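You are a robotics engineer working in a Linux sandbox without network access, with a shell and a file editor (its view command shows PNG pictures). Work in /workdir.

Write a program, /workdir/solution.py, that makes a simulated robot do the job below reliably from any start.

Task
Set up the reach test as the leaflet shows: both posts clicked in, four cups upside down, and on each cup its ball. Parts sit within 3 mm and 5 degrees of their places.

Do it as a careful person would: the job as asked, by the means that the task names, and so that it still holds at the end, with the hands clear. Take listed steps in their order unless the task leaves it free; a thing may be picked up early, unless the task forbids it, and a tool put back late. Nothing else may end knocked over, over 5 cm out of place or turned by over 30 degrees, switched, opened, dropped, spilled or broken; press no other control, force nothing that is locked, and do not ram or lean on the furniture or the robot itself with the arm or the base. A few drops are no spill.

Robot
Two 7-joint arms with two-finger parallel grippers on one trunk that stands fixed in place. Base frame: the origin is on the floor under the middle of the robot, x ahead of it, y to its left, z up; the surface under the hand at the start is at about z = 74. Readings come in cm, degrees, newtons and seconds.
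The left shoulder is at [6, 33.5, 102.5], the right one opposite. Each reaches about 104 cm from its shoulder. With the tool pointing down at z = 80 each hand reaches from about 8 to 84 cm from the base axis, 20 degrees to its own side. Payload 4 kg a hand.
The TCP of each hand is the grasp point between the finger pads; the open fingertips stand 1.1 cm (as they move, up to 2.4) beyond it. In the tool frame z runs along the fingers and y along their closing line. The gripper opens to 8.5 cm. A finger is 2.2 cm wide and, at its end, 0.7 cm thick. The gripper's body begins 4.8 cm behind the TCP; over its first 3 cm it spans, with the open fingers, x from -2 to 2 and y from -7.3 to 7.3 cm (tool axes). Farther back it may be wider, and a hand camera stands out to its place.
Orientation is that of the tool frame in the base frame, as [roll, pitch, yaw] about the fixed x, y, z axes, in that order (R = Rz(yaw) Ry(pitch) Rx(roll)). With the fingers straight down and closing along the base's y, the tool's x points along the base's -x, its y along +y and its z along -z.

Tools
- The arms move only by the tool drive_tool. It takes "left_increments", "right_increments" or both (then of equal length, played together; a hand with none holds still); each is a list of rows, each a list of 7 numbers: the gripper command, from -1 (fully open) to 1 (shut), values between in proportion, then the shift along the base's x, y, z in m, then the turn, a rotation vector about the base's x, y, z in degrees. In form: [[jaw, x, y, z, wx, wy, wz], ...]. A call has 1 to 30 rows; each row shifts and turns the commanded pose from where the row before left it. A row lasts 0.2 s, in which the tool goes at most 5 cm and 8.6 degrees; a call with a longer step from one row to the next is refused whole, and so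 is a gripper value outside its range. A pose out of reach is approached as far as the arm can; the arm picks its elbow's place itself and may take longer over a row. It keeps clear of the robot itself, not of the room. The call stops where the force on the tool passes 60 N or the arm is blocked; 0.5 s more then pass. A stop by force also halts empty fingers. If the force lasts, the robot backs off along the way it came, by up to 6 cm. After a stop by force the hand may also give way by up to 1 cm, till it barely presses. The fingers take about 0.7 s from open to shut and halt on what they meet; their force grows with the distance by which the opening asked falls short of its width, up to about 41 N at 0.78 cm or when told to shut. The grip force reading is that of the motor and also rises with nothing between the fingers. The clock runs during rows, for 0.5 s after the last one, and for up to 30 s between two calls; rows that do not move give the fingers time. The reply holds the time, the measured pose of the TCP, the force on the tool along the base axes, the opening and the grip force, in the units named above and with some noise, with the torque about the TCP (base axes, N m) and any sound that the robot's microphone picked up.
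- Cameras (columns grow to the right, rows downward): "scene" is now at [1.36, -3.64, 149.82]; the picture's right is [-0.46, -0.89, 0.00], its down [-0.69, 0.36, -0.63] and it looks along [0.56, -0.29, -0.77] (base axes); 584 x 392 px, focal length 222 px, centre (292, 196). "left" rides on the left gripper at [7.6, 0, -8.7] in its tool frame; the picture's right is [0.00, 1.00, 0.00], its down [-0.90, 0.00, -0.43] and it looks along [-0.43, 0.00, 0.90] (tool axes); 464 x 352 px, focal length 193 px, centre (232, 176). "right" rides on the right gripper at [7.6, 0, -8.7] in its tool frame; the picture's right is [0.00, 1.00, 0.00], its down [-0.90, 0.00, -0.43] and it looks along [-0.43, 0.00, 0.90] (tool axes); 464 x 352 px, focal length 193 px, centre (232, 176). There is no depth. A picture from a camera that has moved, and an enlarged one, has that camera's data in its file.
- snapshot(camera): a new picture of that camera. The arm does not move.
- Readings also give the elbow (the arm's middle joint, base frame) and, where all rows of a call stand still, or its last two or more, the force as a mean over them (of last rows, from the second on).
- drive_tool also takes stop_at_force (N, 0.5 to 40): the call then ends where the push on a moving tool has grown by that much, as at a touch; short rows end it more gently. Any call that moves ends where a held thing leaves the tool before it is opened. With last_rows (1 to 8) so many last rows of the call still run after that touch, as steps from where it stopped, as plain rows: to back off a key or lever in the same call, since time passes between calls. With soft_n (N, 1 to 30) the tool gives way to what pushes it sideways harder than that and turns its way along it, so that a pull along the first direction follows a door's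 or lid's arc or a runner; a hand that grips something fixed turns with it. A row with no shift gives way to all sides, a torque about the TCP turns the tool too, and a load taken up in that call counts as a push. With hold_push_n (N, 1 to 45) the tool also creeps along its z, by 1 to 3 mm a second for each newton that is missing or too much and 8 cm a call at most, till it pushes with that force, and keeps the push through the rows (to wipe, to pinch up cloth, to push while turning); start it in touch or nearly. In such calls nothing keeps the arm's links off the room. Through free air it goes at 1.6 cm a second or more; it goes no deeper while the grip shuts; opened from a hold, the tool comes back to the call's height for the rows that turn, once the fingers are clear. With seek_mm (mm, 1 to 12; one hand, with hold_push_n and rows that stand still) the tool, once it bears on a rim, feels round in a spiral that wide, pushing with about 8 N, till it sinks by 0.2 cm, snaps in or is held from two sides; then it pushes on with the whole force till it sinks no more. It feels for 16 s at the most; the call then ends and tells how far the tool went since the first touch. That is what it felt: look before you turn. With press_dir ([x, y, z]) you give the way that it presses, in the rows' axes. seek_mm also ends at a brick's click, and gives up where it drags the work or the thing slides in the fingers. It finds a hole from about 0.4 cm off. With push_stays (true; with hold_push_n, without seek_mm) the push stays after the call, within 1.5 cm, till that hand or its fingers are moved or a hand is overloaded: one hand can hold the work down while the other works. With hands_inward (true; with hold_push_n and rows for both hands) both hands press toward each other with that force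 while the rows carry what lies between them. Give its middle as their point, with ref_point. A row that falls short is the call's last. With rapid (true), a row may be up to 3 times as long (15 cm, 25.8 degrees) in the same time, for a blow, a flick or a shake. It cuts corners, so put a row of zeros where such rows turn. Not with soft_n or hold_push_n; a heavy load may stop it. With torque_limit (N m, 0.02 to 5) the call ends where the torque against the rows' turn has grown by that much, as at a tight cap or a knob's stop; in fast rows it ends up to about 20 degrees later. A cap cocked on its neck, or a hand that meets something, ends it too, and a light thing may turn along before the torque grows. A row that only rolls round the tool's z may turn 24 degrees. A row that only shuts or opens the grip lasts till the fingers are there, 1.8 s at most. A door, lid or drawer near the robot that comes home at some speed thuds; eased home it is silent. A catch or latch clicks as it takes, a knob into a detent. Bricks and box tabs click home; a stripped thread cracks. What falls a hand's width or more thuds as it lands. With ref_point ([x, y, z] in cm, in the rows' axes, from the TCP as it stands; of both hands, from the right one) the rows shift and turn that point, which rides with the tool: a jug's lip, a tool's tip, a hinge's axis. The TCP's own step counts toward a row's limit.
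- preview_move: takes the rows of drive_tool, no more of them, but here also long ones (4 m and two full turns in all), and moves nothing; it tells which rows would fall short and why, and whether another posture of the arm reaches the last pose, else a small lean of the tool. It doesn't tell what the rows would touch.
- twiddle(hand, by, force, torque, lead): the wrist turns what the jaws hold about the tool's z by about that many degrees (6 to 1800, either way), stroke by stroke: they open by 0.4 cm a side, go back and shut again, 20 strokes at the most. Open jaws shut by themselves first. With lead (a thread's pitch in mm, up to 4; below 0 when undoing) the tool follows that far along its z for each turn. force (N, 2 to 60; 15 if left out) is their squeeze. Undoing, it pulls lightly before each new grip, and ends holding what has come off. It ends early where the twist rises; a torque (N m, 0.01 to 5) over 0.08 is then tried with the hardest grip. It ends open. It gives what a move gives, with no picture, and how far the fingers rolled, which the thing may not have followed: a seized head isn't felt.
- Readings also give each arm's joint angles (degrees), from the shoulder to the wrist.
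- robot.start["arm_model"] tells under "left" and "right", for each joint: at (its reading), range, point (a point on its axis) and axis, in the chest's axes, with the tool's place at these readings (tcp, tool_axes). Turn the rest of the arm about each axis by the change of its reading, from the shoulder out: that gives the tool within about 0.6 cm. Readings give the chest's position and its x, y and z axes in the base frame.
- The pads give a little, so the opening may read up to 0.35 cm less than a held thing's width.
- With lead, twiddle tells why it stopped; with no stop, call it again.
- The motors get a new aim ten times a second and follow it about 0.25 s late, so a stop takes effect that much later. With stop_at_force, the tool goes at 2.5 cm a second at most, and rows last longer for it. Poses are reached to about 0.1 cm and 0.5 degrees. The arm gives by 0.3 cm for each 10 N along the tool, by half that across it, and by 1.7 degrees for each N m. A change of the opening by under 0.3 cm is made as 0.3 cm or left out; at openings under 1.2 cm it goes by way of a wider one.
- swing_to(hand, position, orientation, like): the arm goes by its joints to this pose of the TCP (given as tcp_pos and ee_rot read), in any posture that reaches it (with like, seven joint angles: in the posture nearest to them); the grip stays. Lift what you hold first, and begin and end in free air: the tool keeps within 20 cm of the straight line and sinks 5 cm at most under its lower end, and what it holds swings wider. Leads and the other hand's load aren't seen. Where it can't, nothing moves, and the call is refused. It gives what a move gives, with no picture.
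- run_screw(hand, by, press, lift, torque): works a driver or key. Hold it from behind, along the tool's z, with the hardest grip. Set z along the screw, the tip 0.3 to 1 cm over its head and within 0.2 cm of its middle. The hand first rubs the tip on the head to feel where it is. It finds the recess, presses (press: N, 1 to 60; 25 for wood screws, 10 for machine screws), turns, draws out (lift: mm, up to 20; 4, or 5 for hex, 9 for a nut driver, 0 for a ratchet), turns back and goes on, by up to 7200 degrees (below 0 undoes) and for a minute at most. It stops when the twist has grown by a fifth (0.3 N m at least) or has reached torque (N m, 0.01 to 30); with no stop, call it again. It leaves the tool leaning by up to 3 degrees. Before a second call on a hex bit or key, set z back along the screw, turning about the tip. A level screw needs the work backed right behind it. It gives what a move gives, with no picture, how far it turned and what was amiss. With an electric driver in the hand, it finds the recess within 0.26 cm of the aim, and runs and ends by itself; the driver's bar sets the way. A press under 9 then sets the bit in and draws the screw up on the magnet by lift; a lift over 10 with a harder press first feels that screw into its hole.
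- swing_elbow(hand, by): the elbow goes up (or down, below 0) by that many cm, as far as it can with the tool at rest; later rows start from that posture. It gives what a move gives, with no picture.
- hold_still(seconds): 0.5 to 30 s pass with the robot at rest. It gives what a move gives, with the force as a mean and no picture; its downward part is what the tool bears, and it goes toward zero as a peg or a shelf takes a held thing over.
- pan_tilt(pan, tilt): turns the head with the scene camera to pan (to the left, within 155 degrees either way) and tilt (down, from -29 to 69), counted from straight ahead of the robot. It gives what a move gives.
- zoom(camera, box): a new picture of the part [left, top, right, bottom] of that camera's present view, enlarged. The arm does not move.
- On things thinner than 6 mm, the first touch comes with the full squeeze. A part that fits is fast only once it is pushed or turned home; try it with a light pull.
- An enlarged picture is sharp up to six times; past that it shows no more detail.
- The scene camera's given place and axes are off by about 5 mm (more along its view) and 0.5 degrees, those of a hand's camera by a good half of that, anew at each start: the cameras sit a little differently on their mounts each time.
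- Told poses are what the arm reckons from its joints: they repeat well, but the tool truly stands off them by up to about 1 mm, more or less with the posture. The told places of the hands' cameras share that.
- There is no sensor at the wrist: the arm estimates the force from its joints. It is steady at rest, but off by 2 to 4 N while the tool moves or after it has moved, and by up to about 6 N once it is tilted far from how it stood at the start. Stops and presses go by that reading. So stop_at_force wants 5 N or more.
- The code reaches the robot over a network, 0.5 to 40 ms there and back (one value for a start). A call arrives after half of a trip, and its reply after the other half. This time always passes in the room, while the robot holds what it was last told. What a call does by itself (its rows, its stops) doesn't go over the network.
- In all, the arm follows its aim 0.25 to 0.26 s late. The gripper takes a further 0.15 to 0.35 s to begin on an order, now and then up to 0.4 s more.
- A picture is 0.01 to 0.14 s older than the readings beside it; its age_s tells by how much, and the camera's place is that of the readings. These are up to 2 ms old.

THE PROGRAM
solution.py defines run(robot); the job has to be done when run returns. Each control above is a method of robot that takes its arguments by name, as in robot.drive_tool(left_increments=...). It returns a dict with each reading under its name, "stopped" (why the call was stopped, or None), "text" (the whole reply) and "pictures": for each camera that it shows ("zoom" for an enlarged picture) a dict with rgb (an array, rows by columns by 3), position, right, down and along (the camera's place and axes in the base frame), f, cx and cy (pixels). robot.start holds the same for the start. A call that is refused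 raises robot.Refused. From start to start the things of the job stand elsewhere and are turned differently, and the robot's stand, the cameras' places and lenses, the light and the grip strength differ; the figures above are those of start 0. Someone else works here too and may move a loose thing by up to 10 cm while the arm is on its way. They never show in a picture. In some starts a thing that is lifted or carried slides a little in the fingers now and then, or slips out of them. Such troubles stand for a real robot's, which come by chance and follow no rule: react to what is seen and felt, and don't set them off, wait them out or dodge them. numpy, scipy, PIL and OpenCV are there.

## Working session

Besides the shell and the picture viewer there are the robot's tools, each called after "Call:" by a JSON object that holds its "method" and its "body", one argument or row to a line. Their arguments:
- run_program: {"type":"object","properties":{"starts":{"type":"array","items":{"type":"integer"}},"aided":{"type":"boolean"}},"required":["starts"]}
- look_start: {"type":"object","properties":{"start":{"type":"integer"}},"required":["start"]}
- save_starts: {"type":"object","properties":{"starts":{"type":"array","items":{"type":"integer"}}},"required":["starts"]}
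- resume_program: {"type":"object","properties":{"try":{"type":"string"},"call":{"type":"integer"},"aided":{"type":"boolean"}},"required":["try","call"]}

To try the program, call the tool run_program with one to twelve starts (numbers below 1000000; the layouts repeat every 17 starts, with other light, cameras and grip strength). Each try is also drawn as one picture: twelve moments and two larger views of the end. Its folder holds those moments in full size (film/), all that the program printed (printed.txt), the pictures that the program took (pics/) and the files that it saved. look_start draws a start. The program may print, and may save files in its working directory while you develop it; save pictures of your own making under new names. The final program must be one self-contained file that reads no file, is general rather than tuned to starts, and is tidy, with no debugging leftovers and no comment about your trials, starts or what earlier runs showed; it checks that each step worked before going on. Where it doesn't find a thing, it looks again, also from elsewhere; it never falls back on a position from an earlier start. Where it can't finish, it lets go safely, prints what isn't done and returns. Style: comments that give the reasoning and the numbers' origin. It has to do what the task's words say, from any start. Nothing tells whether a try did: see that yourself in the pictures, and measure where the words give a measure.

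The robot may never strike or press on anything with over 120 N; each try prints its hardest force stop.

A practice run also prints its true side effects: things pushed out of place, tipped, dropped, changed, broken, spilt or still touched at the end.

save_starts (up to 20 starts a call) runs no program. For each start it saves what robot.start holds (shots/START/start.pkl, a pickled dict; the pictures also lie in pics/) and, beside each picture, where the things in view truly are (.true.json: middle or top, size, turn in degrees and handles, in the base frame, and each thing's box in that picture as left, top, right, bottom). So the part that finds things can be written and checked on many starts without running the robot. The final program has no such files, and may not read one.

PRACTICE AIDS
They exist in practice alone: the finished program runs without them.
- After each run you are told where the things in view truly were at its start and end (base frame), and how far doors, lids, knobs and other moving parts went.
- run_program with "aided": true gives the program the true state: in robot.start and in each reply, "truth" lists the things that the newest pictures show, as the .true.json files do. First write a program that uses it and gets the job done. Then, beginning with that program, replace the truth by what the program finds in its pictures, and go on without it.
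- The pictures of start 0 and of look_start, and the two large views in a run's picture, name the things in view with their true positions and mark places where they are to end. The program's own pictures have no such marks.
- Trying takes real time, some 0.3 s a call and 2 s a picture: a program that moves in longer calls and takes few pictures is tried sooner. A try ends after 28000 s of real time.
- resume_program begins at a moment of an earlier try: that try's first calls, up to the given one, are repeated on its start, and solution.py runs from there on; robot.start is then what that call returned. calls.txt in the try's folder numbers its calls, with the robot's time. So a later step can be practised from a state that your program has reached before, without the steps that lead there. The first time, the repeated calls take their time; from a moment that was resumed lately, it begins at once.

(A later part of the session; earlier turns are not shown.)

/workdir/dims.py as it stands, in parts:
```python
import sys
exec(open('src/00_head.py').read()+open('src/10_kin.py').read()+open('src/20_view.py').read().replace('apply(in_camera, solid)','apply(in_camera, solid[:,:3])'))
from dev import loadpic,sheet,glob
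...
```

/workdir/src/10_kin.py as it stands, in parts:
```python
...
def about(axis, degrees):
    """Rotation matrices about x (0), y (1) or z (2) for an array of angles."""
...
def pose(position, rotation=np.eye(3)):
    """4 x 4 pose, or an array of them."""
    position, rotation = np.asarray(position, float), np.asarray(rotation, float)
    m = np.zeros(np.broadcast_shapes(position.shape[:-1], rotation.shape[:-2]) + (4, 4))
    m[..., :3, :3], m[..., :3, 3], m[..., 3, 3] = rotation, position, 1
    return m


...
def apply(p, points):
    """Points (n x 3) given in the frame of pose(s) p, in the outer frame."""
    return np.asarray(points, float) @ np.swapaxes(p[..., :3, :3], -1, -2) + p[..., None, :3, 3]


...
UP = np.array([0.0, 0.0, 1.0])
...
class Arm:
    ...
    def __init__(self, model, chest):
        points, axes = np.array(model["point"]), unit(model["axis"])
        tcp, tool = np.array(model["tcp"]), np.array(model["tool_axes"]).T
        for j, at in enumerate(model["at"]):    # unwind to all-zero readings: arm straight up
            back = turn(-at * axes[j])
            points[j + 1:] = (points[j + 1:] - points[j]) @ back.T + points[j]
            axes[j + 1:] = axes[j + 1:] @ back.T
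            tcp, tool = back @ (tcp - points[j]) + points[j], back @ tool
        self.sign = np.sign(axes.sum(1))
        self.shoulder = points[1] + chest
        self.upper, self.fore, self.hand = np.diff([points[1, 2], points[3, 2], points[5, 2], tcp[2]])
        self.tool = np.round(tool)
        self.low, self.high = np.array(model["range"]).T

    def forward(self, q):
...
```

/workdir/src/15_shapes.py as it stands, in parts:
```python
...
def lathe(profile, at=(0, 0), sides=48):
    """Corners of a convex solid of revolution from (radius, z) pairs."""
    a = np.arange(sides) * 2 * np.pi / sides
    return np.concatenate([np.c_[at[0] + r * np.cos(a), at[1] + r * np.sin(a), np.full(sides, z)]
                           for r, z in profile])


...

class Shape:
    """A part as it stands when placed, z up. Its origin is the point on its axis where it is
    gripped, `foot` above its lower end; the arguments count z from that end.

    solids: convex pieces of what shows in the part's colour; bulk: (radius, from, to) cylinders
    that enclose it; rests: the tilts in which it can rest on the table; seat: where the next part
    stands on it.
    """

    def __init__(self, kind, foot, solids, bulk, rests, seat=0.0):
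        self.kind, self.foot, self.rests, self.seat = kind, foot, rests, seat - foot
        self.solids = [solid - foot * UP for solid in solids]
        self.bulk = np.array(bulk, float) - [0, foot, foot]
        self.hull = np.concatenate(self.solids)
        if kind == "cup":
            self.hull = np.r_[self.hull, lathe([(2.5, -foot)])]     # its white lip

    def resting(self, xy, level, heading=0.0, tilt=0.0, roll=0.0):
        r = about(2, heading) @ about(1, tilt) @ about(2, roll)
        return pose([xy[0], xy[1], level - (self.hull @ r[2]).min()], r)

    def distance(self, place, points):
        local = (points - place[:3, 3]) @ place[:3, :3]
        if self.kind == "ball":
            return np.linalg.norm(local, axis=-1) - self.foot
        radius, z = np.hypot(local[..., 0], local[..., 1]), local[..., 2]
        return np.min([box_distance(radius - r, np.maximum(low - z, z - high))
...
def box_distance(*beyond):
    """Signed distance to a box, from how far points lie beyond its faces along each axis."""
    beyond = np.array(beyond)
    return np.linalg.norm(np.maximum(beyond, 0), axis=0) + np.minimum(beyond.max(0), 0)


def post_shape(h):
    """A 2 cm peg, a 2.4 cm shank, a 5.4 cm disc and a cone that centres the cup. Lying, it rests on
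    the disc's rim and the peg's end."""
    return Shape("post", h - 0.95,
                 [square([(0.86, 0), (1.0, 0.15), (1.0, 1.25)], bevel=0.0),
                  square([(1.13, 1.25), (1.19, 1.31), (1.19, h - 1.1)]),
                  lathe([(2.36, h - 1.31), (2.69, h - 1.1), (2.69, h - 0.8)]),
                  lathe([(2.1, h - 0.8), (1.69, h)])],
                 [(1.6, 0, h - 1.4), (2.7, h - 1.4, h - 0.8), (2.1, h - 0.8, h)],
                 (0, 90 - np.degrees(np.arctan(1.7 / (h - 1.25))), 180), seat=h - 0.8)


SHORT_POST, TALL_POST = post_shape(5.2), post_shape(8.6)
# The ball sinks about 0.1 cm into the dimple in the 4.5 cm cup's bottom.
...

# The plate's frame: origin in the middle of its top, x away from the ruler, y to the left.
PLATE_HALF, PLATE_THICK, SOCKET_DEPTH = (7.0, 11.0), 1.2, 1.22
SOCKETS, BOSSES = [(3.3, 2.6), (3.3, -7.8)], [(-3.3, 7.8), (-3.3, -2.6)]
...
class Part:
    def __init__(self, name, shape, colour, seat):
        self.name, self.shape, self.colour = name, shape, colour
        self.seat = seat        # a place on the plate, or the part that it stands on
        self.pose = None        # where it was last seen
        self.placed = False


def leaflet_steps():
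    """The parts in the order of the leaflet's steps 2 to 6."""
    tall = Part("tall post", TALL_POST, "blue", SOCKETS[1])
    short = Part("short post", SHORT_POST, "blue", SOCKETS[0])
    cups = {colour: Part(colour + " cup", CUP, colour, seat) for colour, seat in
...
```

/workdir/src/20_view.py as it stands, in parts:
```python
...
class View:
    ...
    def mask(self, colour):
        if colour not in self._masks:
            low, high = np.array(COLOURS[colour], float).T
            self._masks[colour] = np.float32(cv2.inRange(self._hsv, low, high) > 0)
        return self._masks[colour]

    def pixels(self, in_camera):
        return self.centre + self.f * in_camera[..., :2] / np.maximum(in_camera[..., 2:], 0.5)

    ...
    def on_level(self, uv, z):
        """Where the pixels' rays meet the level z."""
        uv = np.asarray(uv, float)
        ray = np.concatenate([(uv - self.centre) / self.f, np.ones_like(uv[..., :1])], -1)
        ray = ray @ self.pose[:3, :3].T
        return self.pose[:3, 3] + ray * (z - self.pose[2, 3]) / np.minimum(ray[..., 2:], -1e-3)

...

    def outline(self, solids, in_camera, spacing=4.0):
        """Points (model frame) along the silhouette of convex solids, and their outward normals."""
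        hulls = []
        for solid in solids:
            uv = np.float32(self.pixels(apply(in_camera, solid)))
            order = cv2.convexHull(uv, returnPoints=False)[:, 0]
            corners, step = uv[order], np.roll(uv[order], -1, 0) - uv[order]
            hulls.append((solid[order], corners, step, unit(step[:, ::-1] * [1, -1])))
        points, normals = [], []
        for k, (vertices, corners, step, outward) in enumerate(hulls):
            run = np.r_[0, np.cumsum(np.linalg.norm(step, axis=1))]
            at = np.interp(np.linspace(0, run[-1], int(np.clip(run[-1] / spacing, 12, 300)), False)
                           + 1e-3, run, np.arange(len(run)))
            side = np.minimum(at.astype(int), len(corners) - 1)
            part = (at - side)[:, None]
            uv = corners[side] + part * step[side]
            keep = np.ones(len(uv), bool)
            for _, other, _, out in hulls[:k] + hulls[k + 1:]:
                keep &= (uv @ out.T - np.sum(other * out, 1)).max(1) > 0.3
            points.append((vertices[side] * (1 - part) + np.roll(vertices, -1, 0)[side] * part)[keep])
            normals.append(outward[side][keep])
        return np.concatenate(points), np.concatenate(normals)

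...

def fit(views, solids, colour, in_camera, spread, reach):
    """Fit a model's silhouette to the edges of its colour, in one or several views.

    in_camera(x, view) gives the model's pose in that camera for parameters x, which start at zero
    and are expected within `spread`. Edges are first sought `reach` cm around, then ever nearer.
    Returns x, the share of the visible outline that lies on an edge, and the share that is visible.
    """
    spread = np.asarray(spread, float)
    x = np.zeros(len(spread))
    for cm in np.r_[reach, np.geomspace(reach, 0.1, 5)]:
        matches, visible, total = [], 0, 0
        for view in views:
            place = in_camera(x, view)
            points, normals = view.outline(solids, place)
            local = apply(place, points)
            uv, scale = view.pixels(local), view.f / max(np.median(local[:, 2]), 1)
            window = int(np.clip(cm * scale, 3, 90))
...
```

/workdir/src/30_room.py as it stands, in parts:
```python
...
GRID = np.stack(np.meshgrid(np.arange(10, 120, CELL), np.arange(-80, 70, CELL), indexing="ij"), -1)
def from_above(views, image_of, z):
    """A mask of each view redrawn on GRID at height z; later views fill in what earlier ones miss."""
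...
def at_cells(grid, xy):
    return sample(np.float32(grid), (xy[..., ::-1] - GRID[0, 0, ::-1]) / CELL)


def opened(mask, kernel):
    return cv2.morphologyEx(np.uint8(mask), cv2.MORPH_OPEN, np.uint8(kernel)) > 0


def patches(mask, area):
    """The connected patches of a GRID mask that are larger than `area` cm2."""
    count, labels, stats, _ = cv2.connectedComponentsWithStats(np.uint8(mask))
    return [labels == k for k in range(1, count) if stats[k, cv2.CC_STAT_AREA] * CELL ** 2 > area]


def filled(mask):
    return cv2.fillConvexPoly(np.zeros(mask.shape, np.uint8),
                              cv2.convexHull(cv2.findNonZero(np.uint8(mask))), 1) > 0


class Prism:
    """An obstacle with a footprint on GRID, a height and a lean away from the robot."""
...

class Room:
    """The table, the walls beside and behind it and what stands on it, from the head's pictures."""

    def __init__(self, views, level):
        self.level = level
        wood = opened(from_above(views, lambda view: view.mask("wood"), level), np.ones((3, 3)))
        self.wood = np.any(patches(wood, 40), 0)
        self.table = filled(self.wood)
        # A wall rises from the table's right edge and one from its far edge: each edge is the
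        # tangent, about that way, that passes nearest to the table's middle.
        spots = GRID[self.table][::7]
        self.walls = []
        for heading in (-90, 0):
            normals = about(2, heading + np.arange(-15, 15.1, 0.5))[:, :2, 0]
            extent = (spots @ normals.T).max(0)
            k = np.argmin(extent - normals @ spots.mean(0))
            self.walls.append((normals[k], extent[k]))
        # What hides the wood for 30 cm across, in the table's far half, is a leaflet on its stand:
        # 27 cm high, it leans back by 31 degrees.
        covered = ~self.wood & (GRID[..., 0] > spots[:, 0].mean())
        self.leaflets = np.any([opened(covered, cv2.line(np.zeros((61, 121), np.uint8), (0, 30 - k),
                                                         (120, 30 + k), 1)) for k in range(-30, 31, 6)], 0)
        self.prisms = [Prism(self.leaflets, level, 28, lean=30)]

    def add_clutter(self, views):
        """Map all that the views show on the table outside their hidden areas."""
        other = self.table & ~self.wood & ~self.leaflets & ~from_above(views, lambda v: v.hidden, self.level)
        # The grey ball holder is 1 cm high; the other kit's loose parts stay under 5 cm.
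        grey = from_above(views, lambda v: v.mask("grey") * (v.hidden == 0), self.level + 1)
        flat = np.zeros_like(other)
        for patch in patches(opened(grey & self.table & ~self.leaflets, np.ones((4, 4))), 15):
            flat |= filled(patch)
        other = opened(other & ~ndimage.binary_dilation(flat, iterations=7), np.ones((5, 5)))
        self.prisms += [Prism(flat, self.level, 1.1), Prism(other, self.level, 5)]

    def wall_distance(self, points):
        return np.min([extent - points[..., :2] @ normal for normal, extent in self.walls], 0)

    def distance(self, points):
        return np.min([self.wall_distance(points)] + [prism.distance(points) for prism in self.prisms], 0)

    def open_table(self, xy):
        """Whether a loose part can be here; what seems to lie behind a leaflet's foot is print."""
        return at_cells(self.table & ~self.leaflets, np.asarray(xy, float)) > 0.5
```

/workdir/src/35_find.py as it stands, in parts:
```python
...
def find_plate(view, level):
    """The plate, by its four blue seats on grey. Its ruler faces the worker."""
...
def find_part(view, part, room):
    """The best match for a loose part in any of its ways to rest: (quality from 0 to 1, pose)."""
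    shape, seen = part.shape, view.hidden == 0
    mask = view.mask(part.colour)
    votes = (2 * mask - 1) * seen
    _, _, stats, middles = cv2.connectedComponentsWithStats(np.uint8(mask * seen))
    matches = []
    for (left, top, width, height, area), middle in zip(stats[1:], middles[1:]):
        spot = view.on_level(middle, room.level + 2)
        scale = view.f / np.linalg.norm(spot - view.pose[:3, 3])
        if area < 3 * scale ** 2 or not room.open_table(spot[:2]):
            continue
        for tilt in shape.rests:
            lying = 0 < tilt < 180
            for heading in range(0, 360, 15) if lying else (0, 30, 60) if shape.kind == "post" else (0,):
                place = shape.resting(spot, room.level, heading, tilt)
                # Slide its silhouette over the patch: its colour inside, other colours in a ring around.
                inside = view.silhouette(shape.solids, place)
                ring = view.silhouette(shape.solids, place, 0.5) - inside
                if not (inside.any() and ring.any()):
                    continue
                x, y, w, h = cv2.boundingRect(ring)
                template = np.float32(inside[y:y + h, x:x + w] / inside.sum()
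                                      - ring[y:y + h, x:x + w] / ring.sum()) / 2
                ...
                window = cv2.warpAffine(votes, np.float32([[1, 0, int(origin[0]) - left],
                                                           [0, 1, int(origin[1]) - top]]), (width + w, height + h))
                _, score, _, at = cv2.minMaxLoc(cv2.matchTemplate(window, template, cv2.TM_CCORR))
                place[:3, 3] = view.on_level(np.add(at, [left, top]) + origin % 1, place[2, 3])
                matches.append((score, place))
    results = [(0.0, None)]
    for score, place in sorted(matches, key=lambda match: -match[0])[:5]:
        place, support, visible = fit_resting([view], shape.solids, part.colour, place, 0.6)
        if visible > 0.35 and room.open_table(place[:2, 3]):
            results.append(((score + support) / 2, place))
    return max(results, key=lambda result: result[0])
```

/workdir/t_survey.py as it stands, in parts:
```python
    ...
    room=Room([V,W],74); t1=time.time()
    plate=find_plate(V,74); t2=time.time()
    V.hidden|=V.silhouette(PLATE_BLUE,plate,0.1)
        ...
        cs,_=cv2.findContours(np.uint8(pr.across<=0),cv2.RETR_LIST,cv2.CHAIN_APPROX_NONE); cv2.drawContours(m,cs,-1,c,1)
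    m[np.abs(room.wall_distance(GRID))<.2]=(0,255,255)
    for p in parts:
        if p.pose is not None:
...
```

View /workdir/v/a.png

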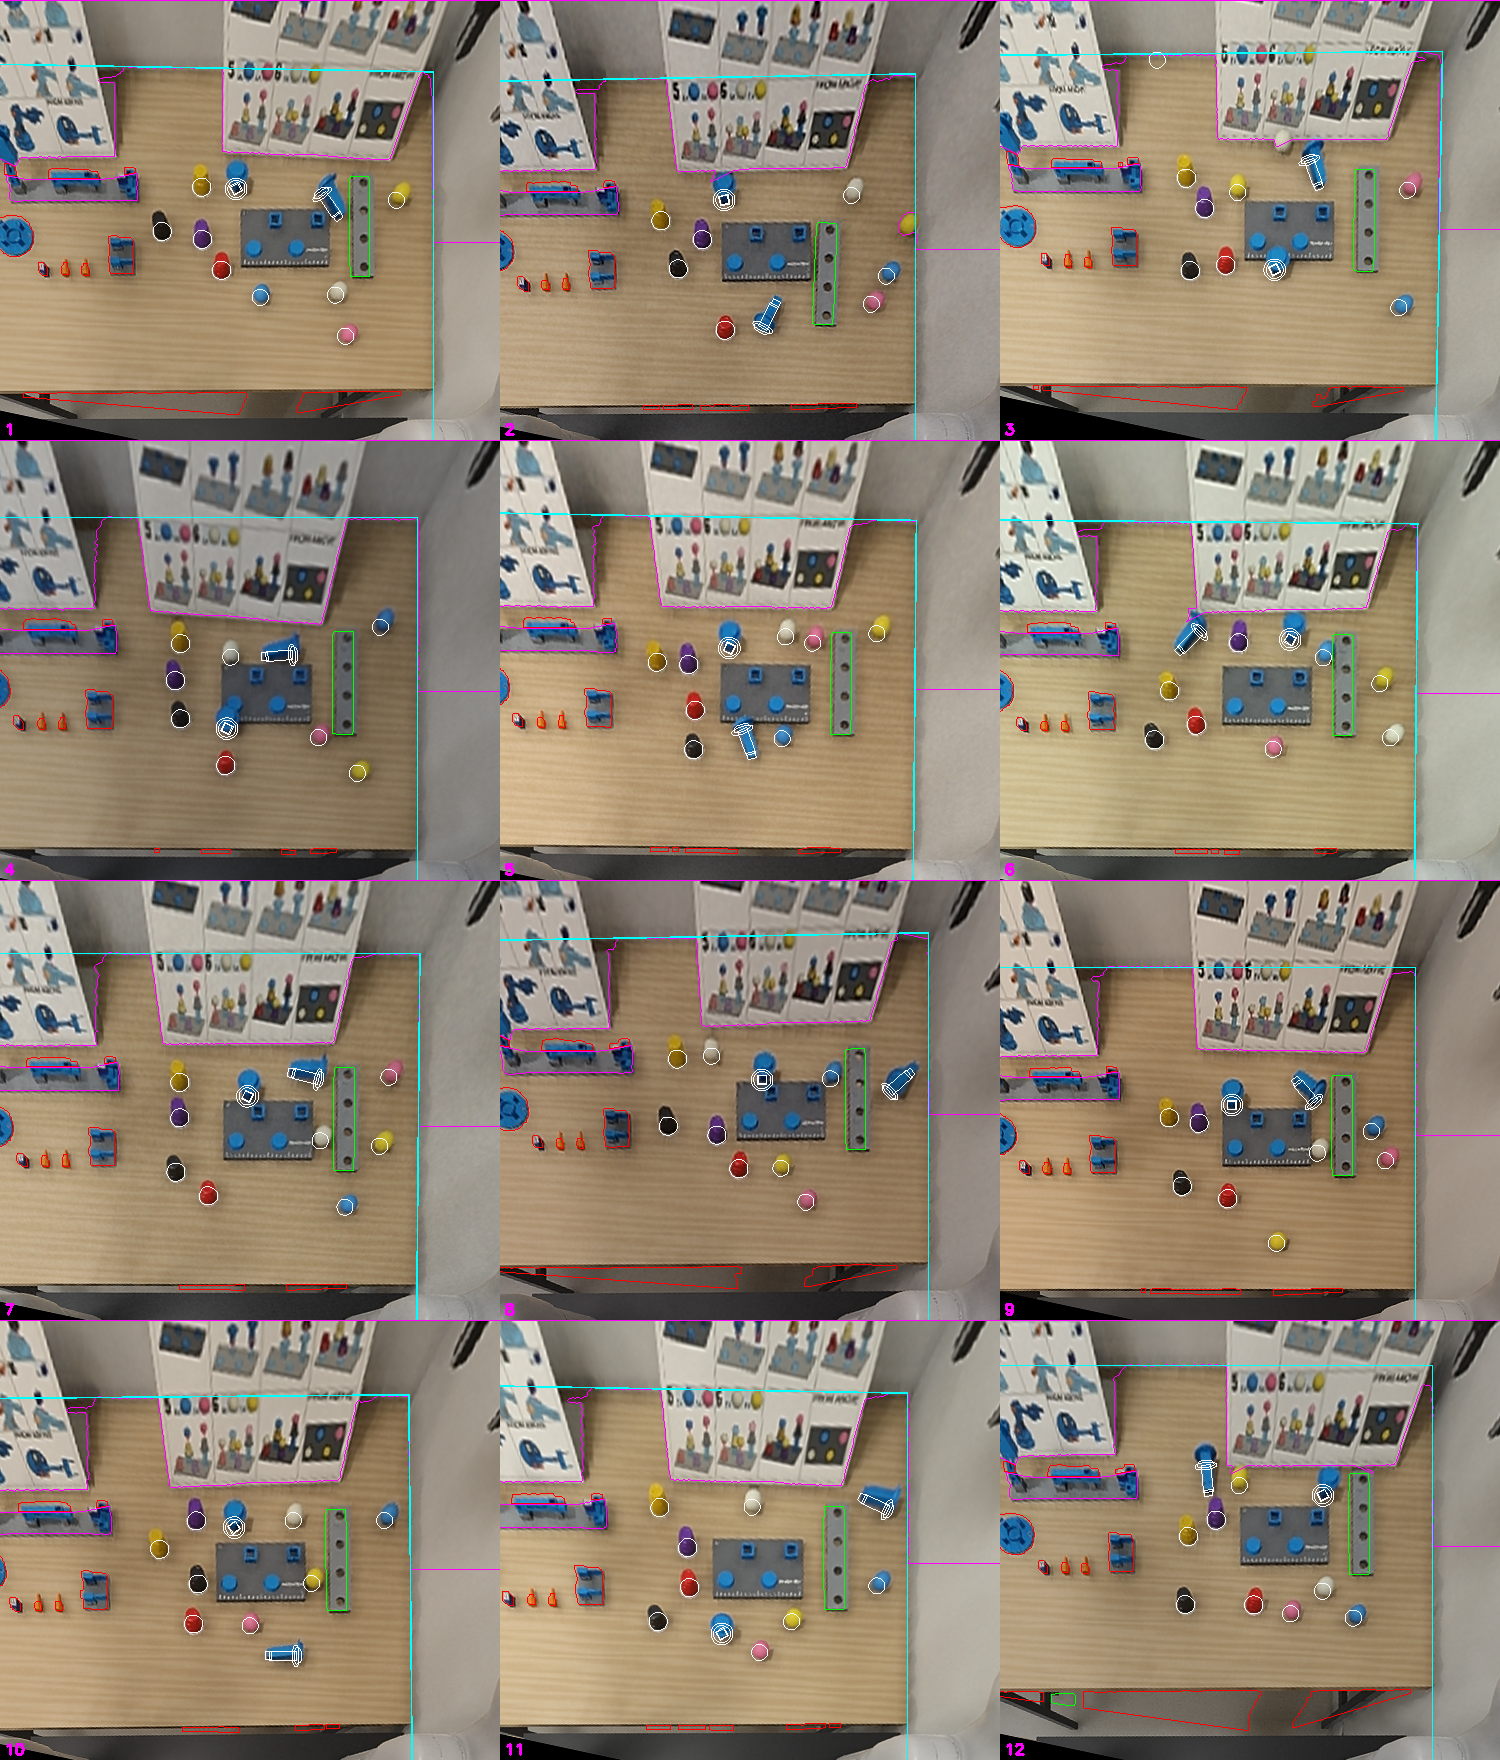

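```bash
cd /workdir && python - <<'EOF'
import re
def sub(f,a,b):
    s=open(f).read(); assert s.count(a)==1,(f,a,s.count(a)); open(f,'w').write(s.replace(a,b))
sub('src/10_kin.py','''        self.low, self.high = np.array(model["range"]).T
''','''        self.low, self.high = np.array(model["range"], float).T
        # Keep joints 2, 4 and 6 bent, off their singular postures, and the camera off the forearm.
        self.low[1::2], self.high[5] = (2, 20, 4), 112
''')
sub('src/20_view.py','def fit(views, solids, colour, in_camera, spread, reach):','def fit(views, solids, colour, in_camera, spread, reach, start=0.0):')
sub('src/20_view.py','''for parameters x, which start at zero
    and are expected within `spread`.''','''for parameters x, which are expected
    within `spread` of zero.''')
sub('src/20_view.py','x = np.zeros(len(spread))','x = np.zeros(len(spread)) + start')
sub('src/20_view.py','''    def outline(self,''','''    def hide_spheres(self, centres, radii):
        for centre, radius in zip((centres - self.pose[:3, 3]) @ self.pose[:3, :3], radii):
            if centre[2] > radius + 1:
                stretch = (np.linalg.norm(centre) / centre[2]) ** 1.5       # off the axis it shows oval
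                cv2.circle(self.hidden, np.int32(self.pixels(centre)),
                           int(self.f * stretch * radius / centre[2]) + 1, 1, -1)

    def outline(self,''')
s=open('src/15_shapes.py').read()
a=s.index('class Shape:'); b=s.index('    def resting(')
s=s[:a]+'''class Shape:
    """A part as it stands when placed, z up. Its origin is the point on its axis where it is
    gripped, `foot` above its lower end; the other heights count from that end.

    width: between the pads; solids: convex pieces of what shows in the part's colour; bulk:
    (radius, from, to) cylinders that enclose it; rests: the tilts in which it can rest on the
    table; twins: the turns that leave it alike; seat: where the next part stands on it.
    """

    def __init__(self, kind, foot, width, solids, bulk, rests, twins, seat=0.0):
        self.kind, self.foot, self.width, self.rests, self.seat = kind, foot, width, rests, seat - foot
        self.twins = pose(np.zeros(3), twins.reshape(-1, 3, 3))
        self.solids = [solid - foot * UP for solid in solids]
        self.bulk = np.array(bulk, float) - [0, foot, foot]
        self.hull = np.concatenate(self.solids)
        if kind == "cup":
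            self.hull = np.r_[self.hull, lathe([(2.5, -foot)])]     # its white lip

'''+s[b:]
s=s.replace('Shape("post", h - 0.95,','Shape("post", h - 0.95, 5.38,').replace('180), seat=h - 0.8)','180),\n                 about(2, (0, 90, 180, 270)), seat=h - 0.8)')
a=s.index('SHORT_POST, TALL_POST ='); b=s.index("# The plate's frame")
s=s[:a]+'''def slants(rolls, leans):
    """Rolls x leans of turns: the top tipped toward -x, then turned about z."""
    return about(2, rolls)[:, None] @ about(1, -np.asarray(leans))


ROLLS = np.arange(0, 360, 15)
SHORT_POST, TALL_POST = post_shape(5.2), post_shape(8.6)
# The ball sinks about 0.1 cm into the dimple in the 4.5 cm cup's bottom.
CUP = Shape("cup", 3.2, 3.9, [lathe([(2.25, 0.15), (1.63, 4.28), (1.49, 4.5)])],
            [(2.5, 0, 0.3), (2.25, 0.3, 1.5), (2.05, 1.5, 3), (1.85, 3, 4.5)], (0, 102, 180),
            about(2, ROLLS), seat=4.4)
BALL = Shape("ball", 2.0, 4.0, [lathe([(2 * np.sin(a), 2 - 2 * np.cos(a))
                                       for a in np.linspace(0, np.pi, 21)], sides=40)],
             [(2, 0, 4)], (0,), slants(ROLLS, range(-30, 61, 15)))

'''+s[b:]
s=s.replace('''        self.placed = False
''','''        self.placed = False

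    def goal(self, plate):
        if isinstance(self.seat, Part):
            return self.seat.goal(plate) @ pose((self.seat.shape.seat + self.shape.foot) * UP)
        return plate @ pose([*self.seat, self.shape.foot])
''')
open('src/15_shapes.py','w').write(s)

s=open('src/30_room.py').read()
a=s.index('class Room:')
s=s[:a]+'''class Room:
    """The table, the walls beside and behind it and what stands on it, from the head's pictures."""

    def __init__(self, views, level, plate=None):
        self.level, self.plate = level, plate
        wood = opened(from_above(views, lambda view: view.mask("wood"), level), np.ones((3, 3)))
        self.wood = np.any(patches(wood, 40), 0)
        self.table = filled(self.wood)
        # A wall rises from the table's right edge and one from its far edge: each edge is the
        # tangent, facing about that way, that passes nearest to the table's middle.
        spots = GRID[self.table][::7]
        self.walls = []
        for heading in (-90, 0):
            normals = about(2, heading + np.arange(-15, 15.1, 0.5))[:, :2, 0]
            extent = (spots @ normals.T).max(0)
            k = np.argmin(extent - normals @ spots.mean(0))
            self.walls.append((normals[k], extent[k]))
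        # What hides the wood for 30 x 5 cm, in the table's far half, is a leaflet on its stand:
        # 27 cm high, it leans back by about 30 degrees.
        covered = self._unexplained(views) & (GRID[..., 0] > spots[:, 0].mean())
        covered &= GRID @ self.walls[0][0] < self.walls[0][1]
        bars = [cv2.fillConvexPoly(np.zeros((81, 131), np.uint8),
                                   np.int32(cv2.boxPoints(((65, 40), (120, 20), heading))), 1)
                for heading in range(-24, 25, 4)]
        self.leaflets = np.any([opened(covered, bar) for bar in bars], 0)
        self.prisms = [Prism(self.leaflets, level, 28, lean=30)]

    def _unexplained(self, views):
        return ~self.wood & ~from_above(views, lambda view: view.hidden, self.level)

    def add_clutter(self, views):
        """Map all else that the views show on the table, outside their hidden areas."""
        free = self.table & ~self.leaflets
        # The grey ball holder is 1 cm high; the other kit's loose parts stay under 5 cm.
        grey = from_above(views, lambda view: view.mask("grey") * (view.hidden == 0), self.level + 1)
        flat = np.zeros_like(free)
        for patch in patches(opened(grey & free, np.ones((4, 4))), 15):
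            flat |= filled(patch)
        other = free & self._unexplained(views) & ~ndimage.binary_dilation(flat, iterations=7)
        self.prisms[1:] = [Prism(flat, self.level, 1.1), Prism(opened(other, np.ones((5, 5))), self.level, 5)]

    def plate_distance(self, points):
        local = (points - self.plate[:3, 3]) @ self.plate[:3, :3]
        x, y, z = np.moveaxis(local, -1, 0)
        return np.min([box_distance(abs(x) - PLATE_HALF[0], abs(y) - PLATE_HALF[1], z)]
                      + [box_distance(np.hypot(x - u, y - v) - 2.05, z - (1.25 if (u, v) in SOCKETS else 0.7))
                         for u, v in SOCKETS + BOSSES], 0)

    def distance(self, points):
        """From points to all but the table top and the kit's parts."""
        return np.min([extent - points[..., :2] @ normal for normal, extent in self.walls]
                      + [prism.distance(points) for prism in self.prisms]
                      + ([] if self.plate is None else [self.plate_distance(points)]), 0)

    def floor(self, point):
        """The level that a loose part at this point rests on."""
        on_plate = (np.abs(apply(np.linalg.inv(self.plate), [point])[0, :2]) < PLATE_HALF).all()
        return self.level + PLATE_THICK * on_plate

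    def open_table(self, points):
        """Whether a loose part can be there; what seems to lie behind a leaflet's foot is print."""
        return at_cells(self.table & ~self.leaflets, points[..., :2]) > 0.5
'''
open('src/30_room.py','w').write(s)
sub('src/35_find.py','''    _, _, stats, middles = cv2.connectedComponentsWithStats(np.uint8(mask * seen))
''','''    pixels = np.dstack(np.indices(mask.shape)[::-1])
    possible = seen & room.open_table(view.on_level(pixels, room.level + 2))
    _, _, stats, middles = cv2.connectedComponentsWithStats(np.uint8(mask * possible))
''')
sub('src/35_find.py','''        if area < 3 * scale ** 2 or not room.open_table(spot[:2]):''','''        if area < 3 * scale ** 2:''')
sub('src/35_find.py','''shape.resting(spot, room.level, heading, tilt)''','''shape.resting(spot, room.floor(spot), heading, tilt)''')
sub('src/35_find.py','''room.open_table(place[:2, 3])''','''room.open_table(place[:3, 3])''')
sub('t_survey.py','''    plate=find_plate(V,74); t2=time.time()''','''    plate=room.plate=find_plate(V,74); t2=time.time()''')
sub('t_survey.py','''    m[np.abs(room.wall_distance(GRID))<.2]=(0,255,255)\n''','')
EOF
python t_survey.py 2 3 8 12 6 7
```

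```text
2 0.3 0.6 1.1 0.0 [ 56.7 -11.4] [([0.0, -1.0], 49.0), ([1.0, 0.02], 100.5)] 
    talp:0.96/0.8/t77 blub:0.96/1.1 shop:0.95/0.8 yelc:0.95/0.6 blac:0.87/0.6 redc:0.97/0.7 purc:0.93/0.7 pinb:0.90/1.0 whib:0.81/1.2 yelb:0.95/1.1
3 0.3 0.6 1.2 0.0 [ 61.9 -17. ] [([-0.02, -1.0], 53.9), ([1.0, 0.01], 106.5)] 
    blub:0.93/1.1 talp:0.93/1.5/t77 shop:0.90/1.2 yelb:0.94/1.3 yelc:0.92/1.4 blac:0.87/1.2 redc:0.96/1.2 purc:0.90/1.3 pinb:0.82/1.6 whib:0.60/1.9
8 0.3 0.6 1.1 0.0 [ 61.9 -15. ] [([0.0, -1.0], 52.3), ([1.0, 0.02], 105.8)] 
    talp:0.94/1.5/t77 blub:0.93/1.5 shop:0.88/1.3 yelb:0.97/1.2 yelc:0.93/1.4 blac:0.90/1.2 redc:0.97/1.1 purc:0.90/1.2 pinb:0.90/1.3 whib:0.72/1.6
12 0.3 0.6 1.0 0.0 [ 65.8 -15.8] [([0.0, -1.0], 53.3), ([1.0, 0.0], 108.5)] 
    shop:0.96/0.4 blub:0.94/0.2 talp:0.88/0.7/t77 yelb:0.95/0.6 yelc:0.92/0.5 blac:0.86/0.4 redc:0.96/0.3 purc:0.91/0.5 pinb:0.89/0.2 whib:0.93/0.3
6 0.3 0.6 1.0 0.0 [ 55.7 -11.5] [([-0.01, -1.0], 48.7), ([1.0, -0.01], 99.4)] 
    shop:0.97/0.7 talp:0.95/0.6/t77 yelb:0.97/0.8 yelc:0.94/0.4 blac:0.80/0.3 redc:0.97/0.4 purc:0.93/0.6 blub:0.92/0.7 pinb:0.90/0.5 whib:0.96/0.7
7 0.3 0.6 1.0 0.0 [ 57.1 -11.8] [([-0.01, -1.0], 49.2), ([1.0, 0.0], 101.5)] 
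    shop:0.97/1.4 talp:0.95/1.4/t77 yelb:0.97/1.4 yelc:0.94/1.4 blac:0.84/1.1 redc:0.97/1.1 purc:0.93/1.3 blub:0.95/1.1 pinb:0.76/1.8 whib:0.95/1.3
```

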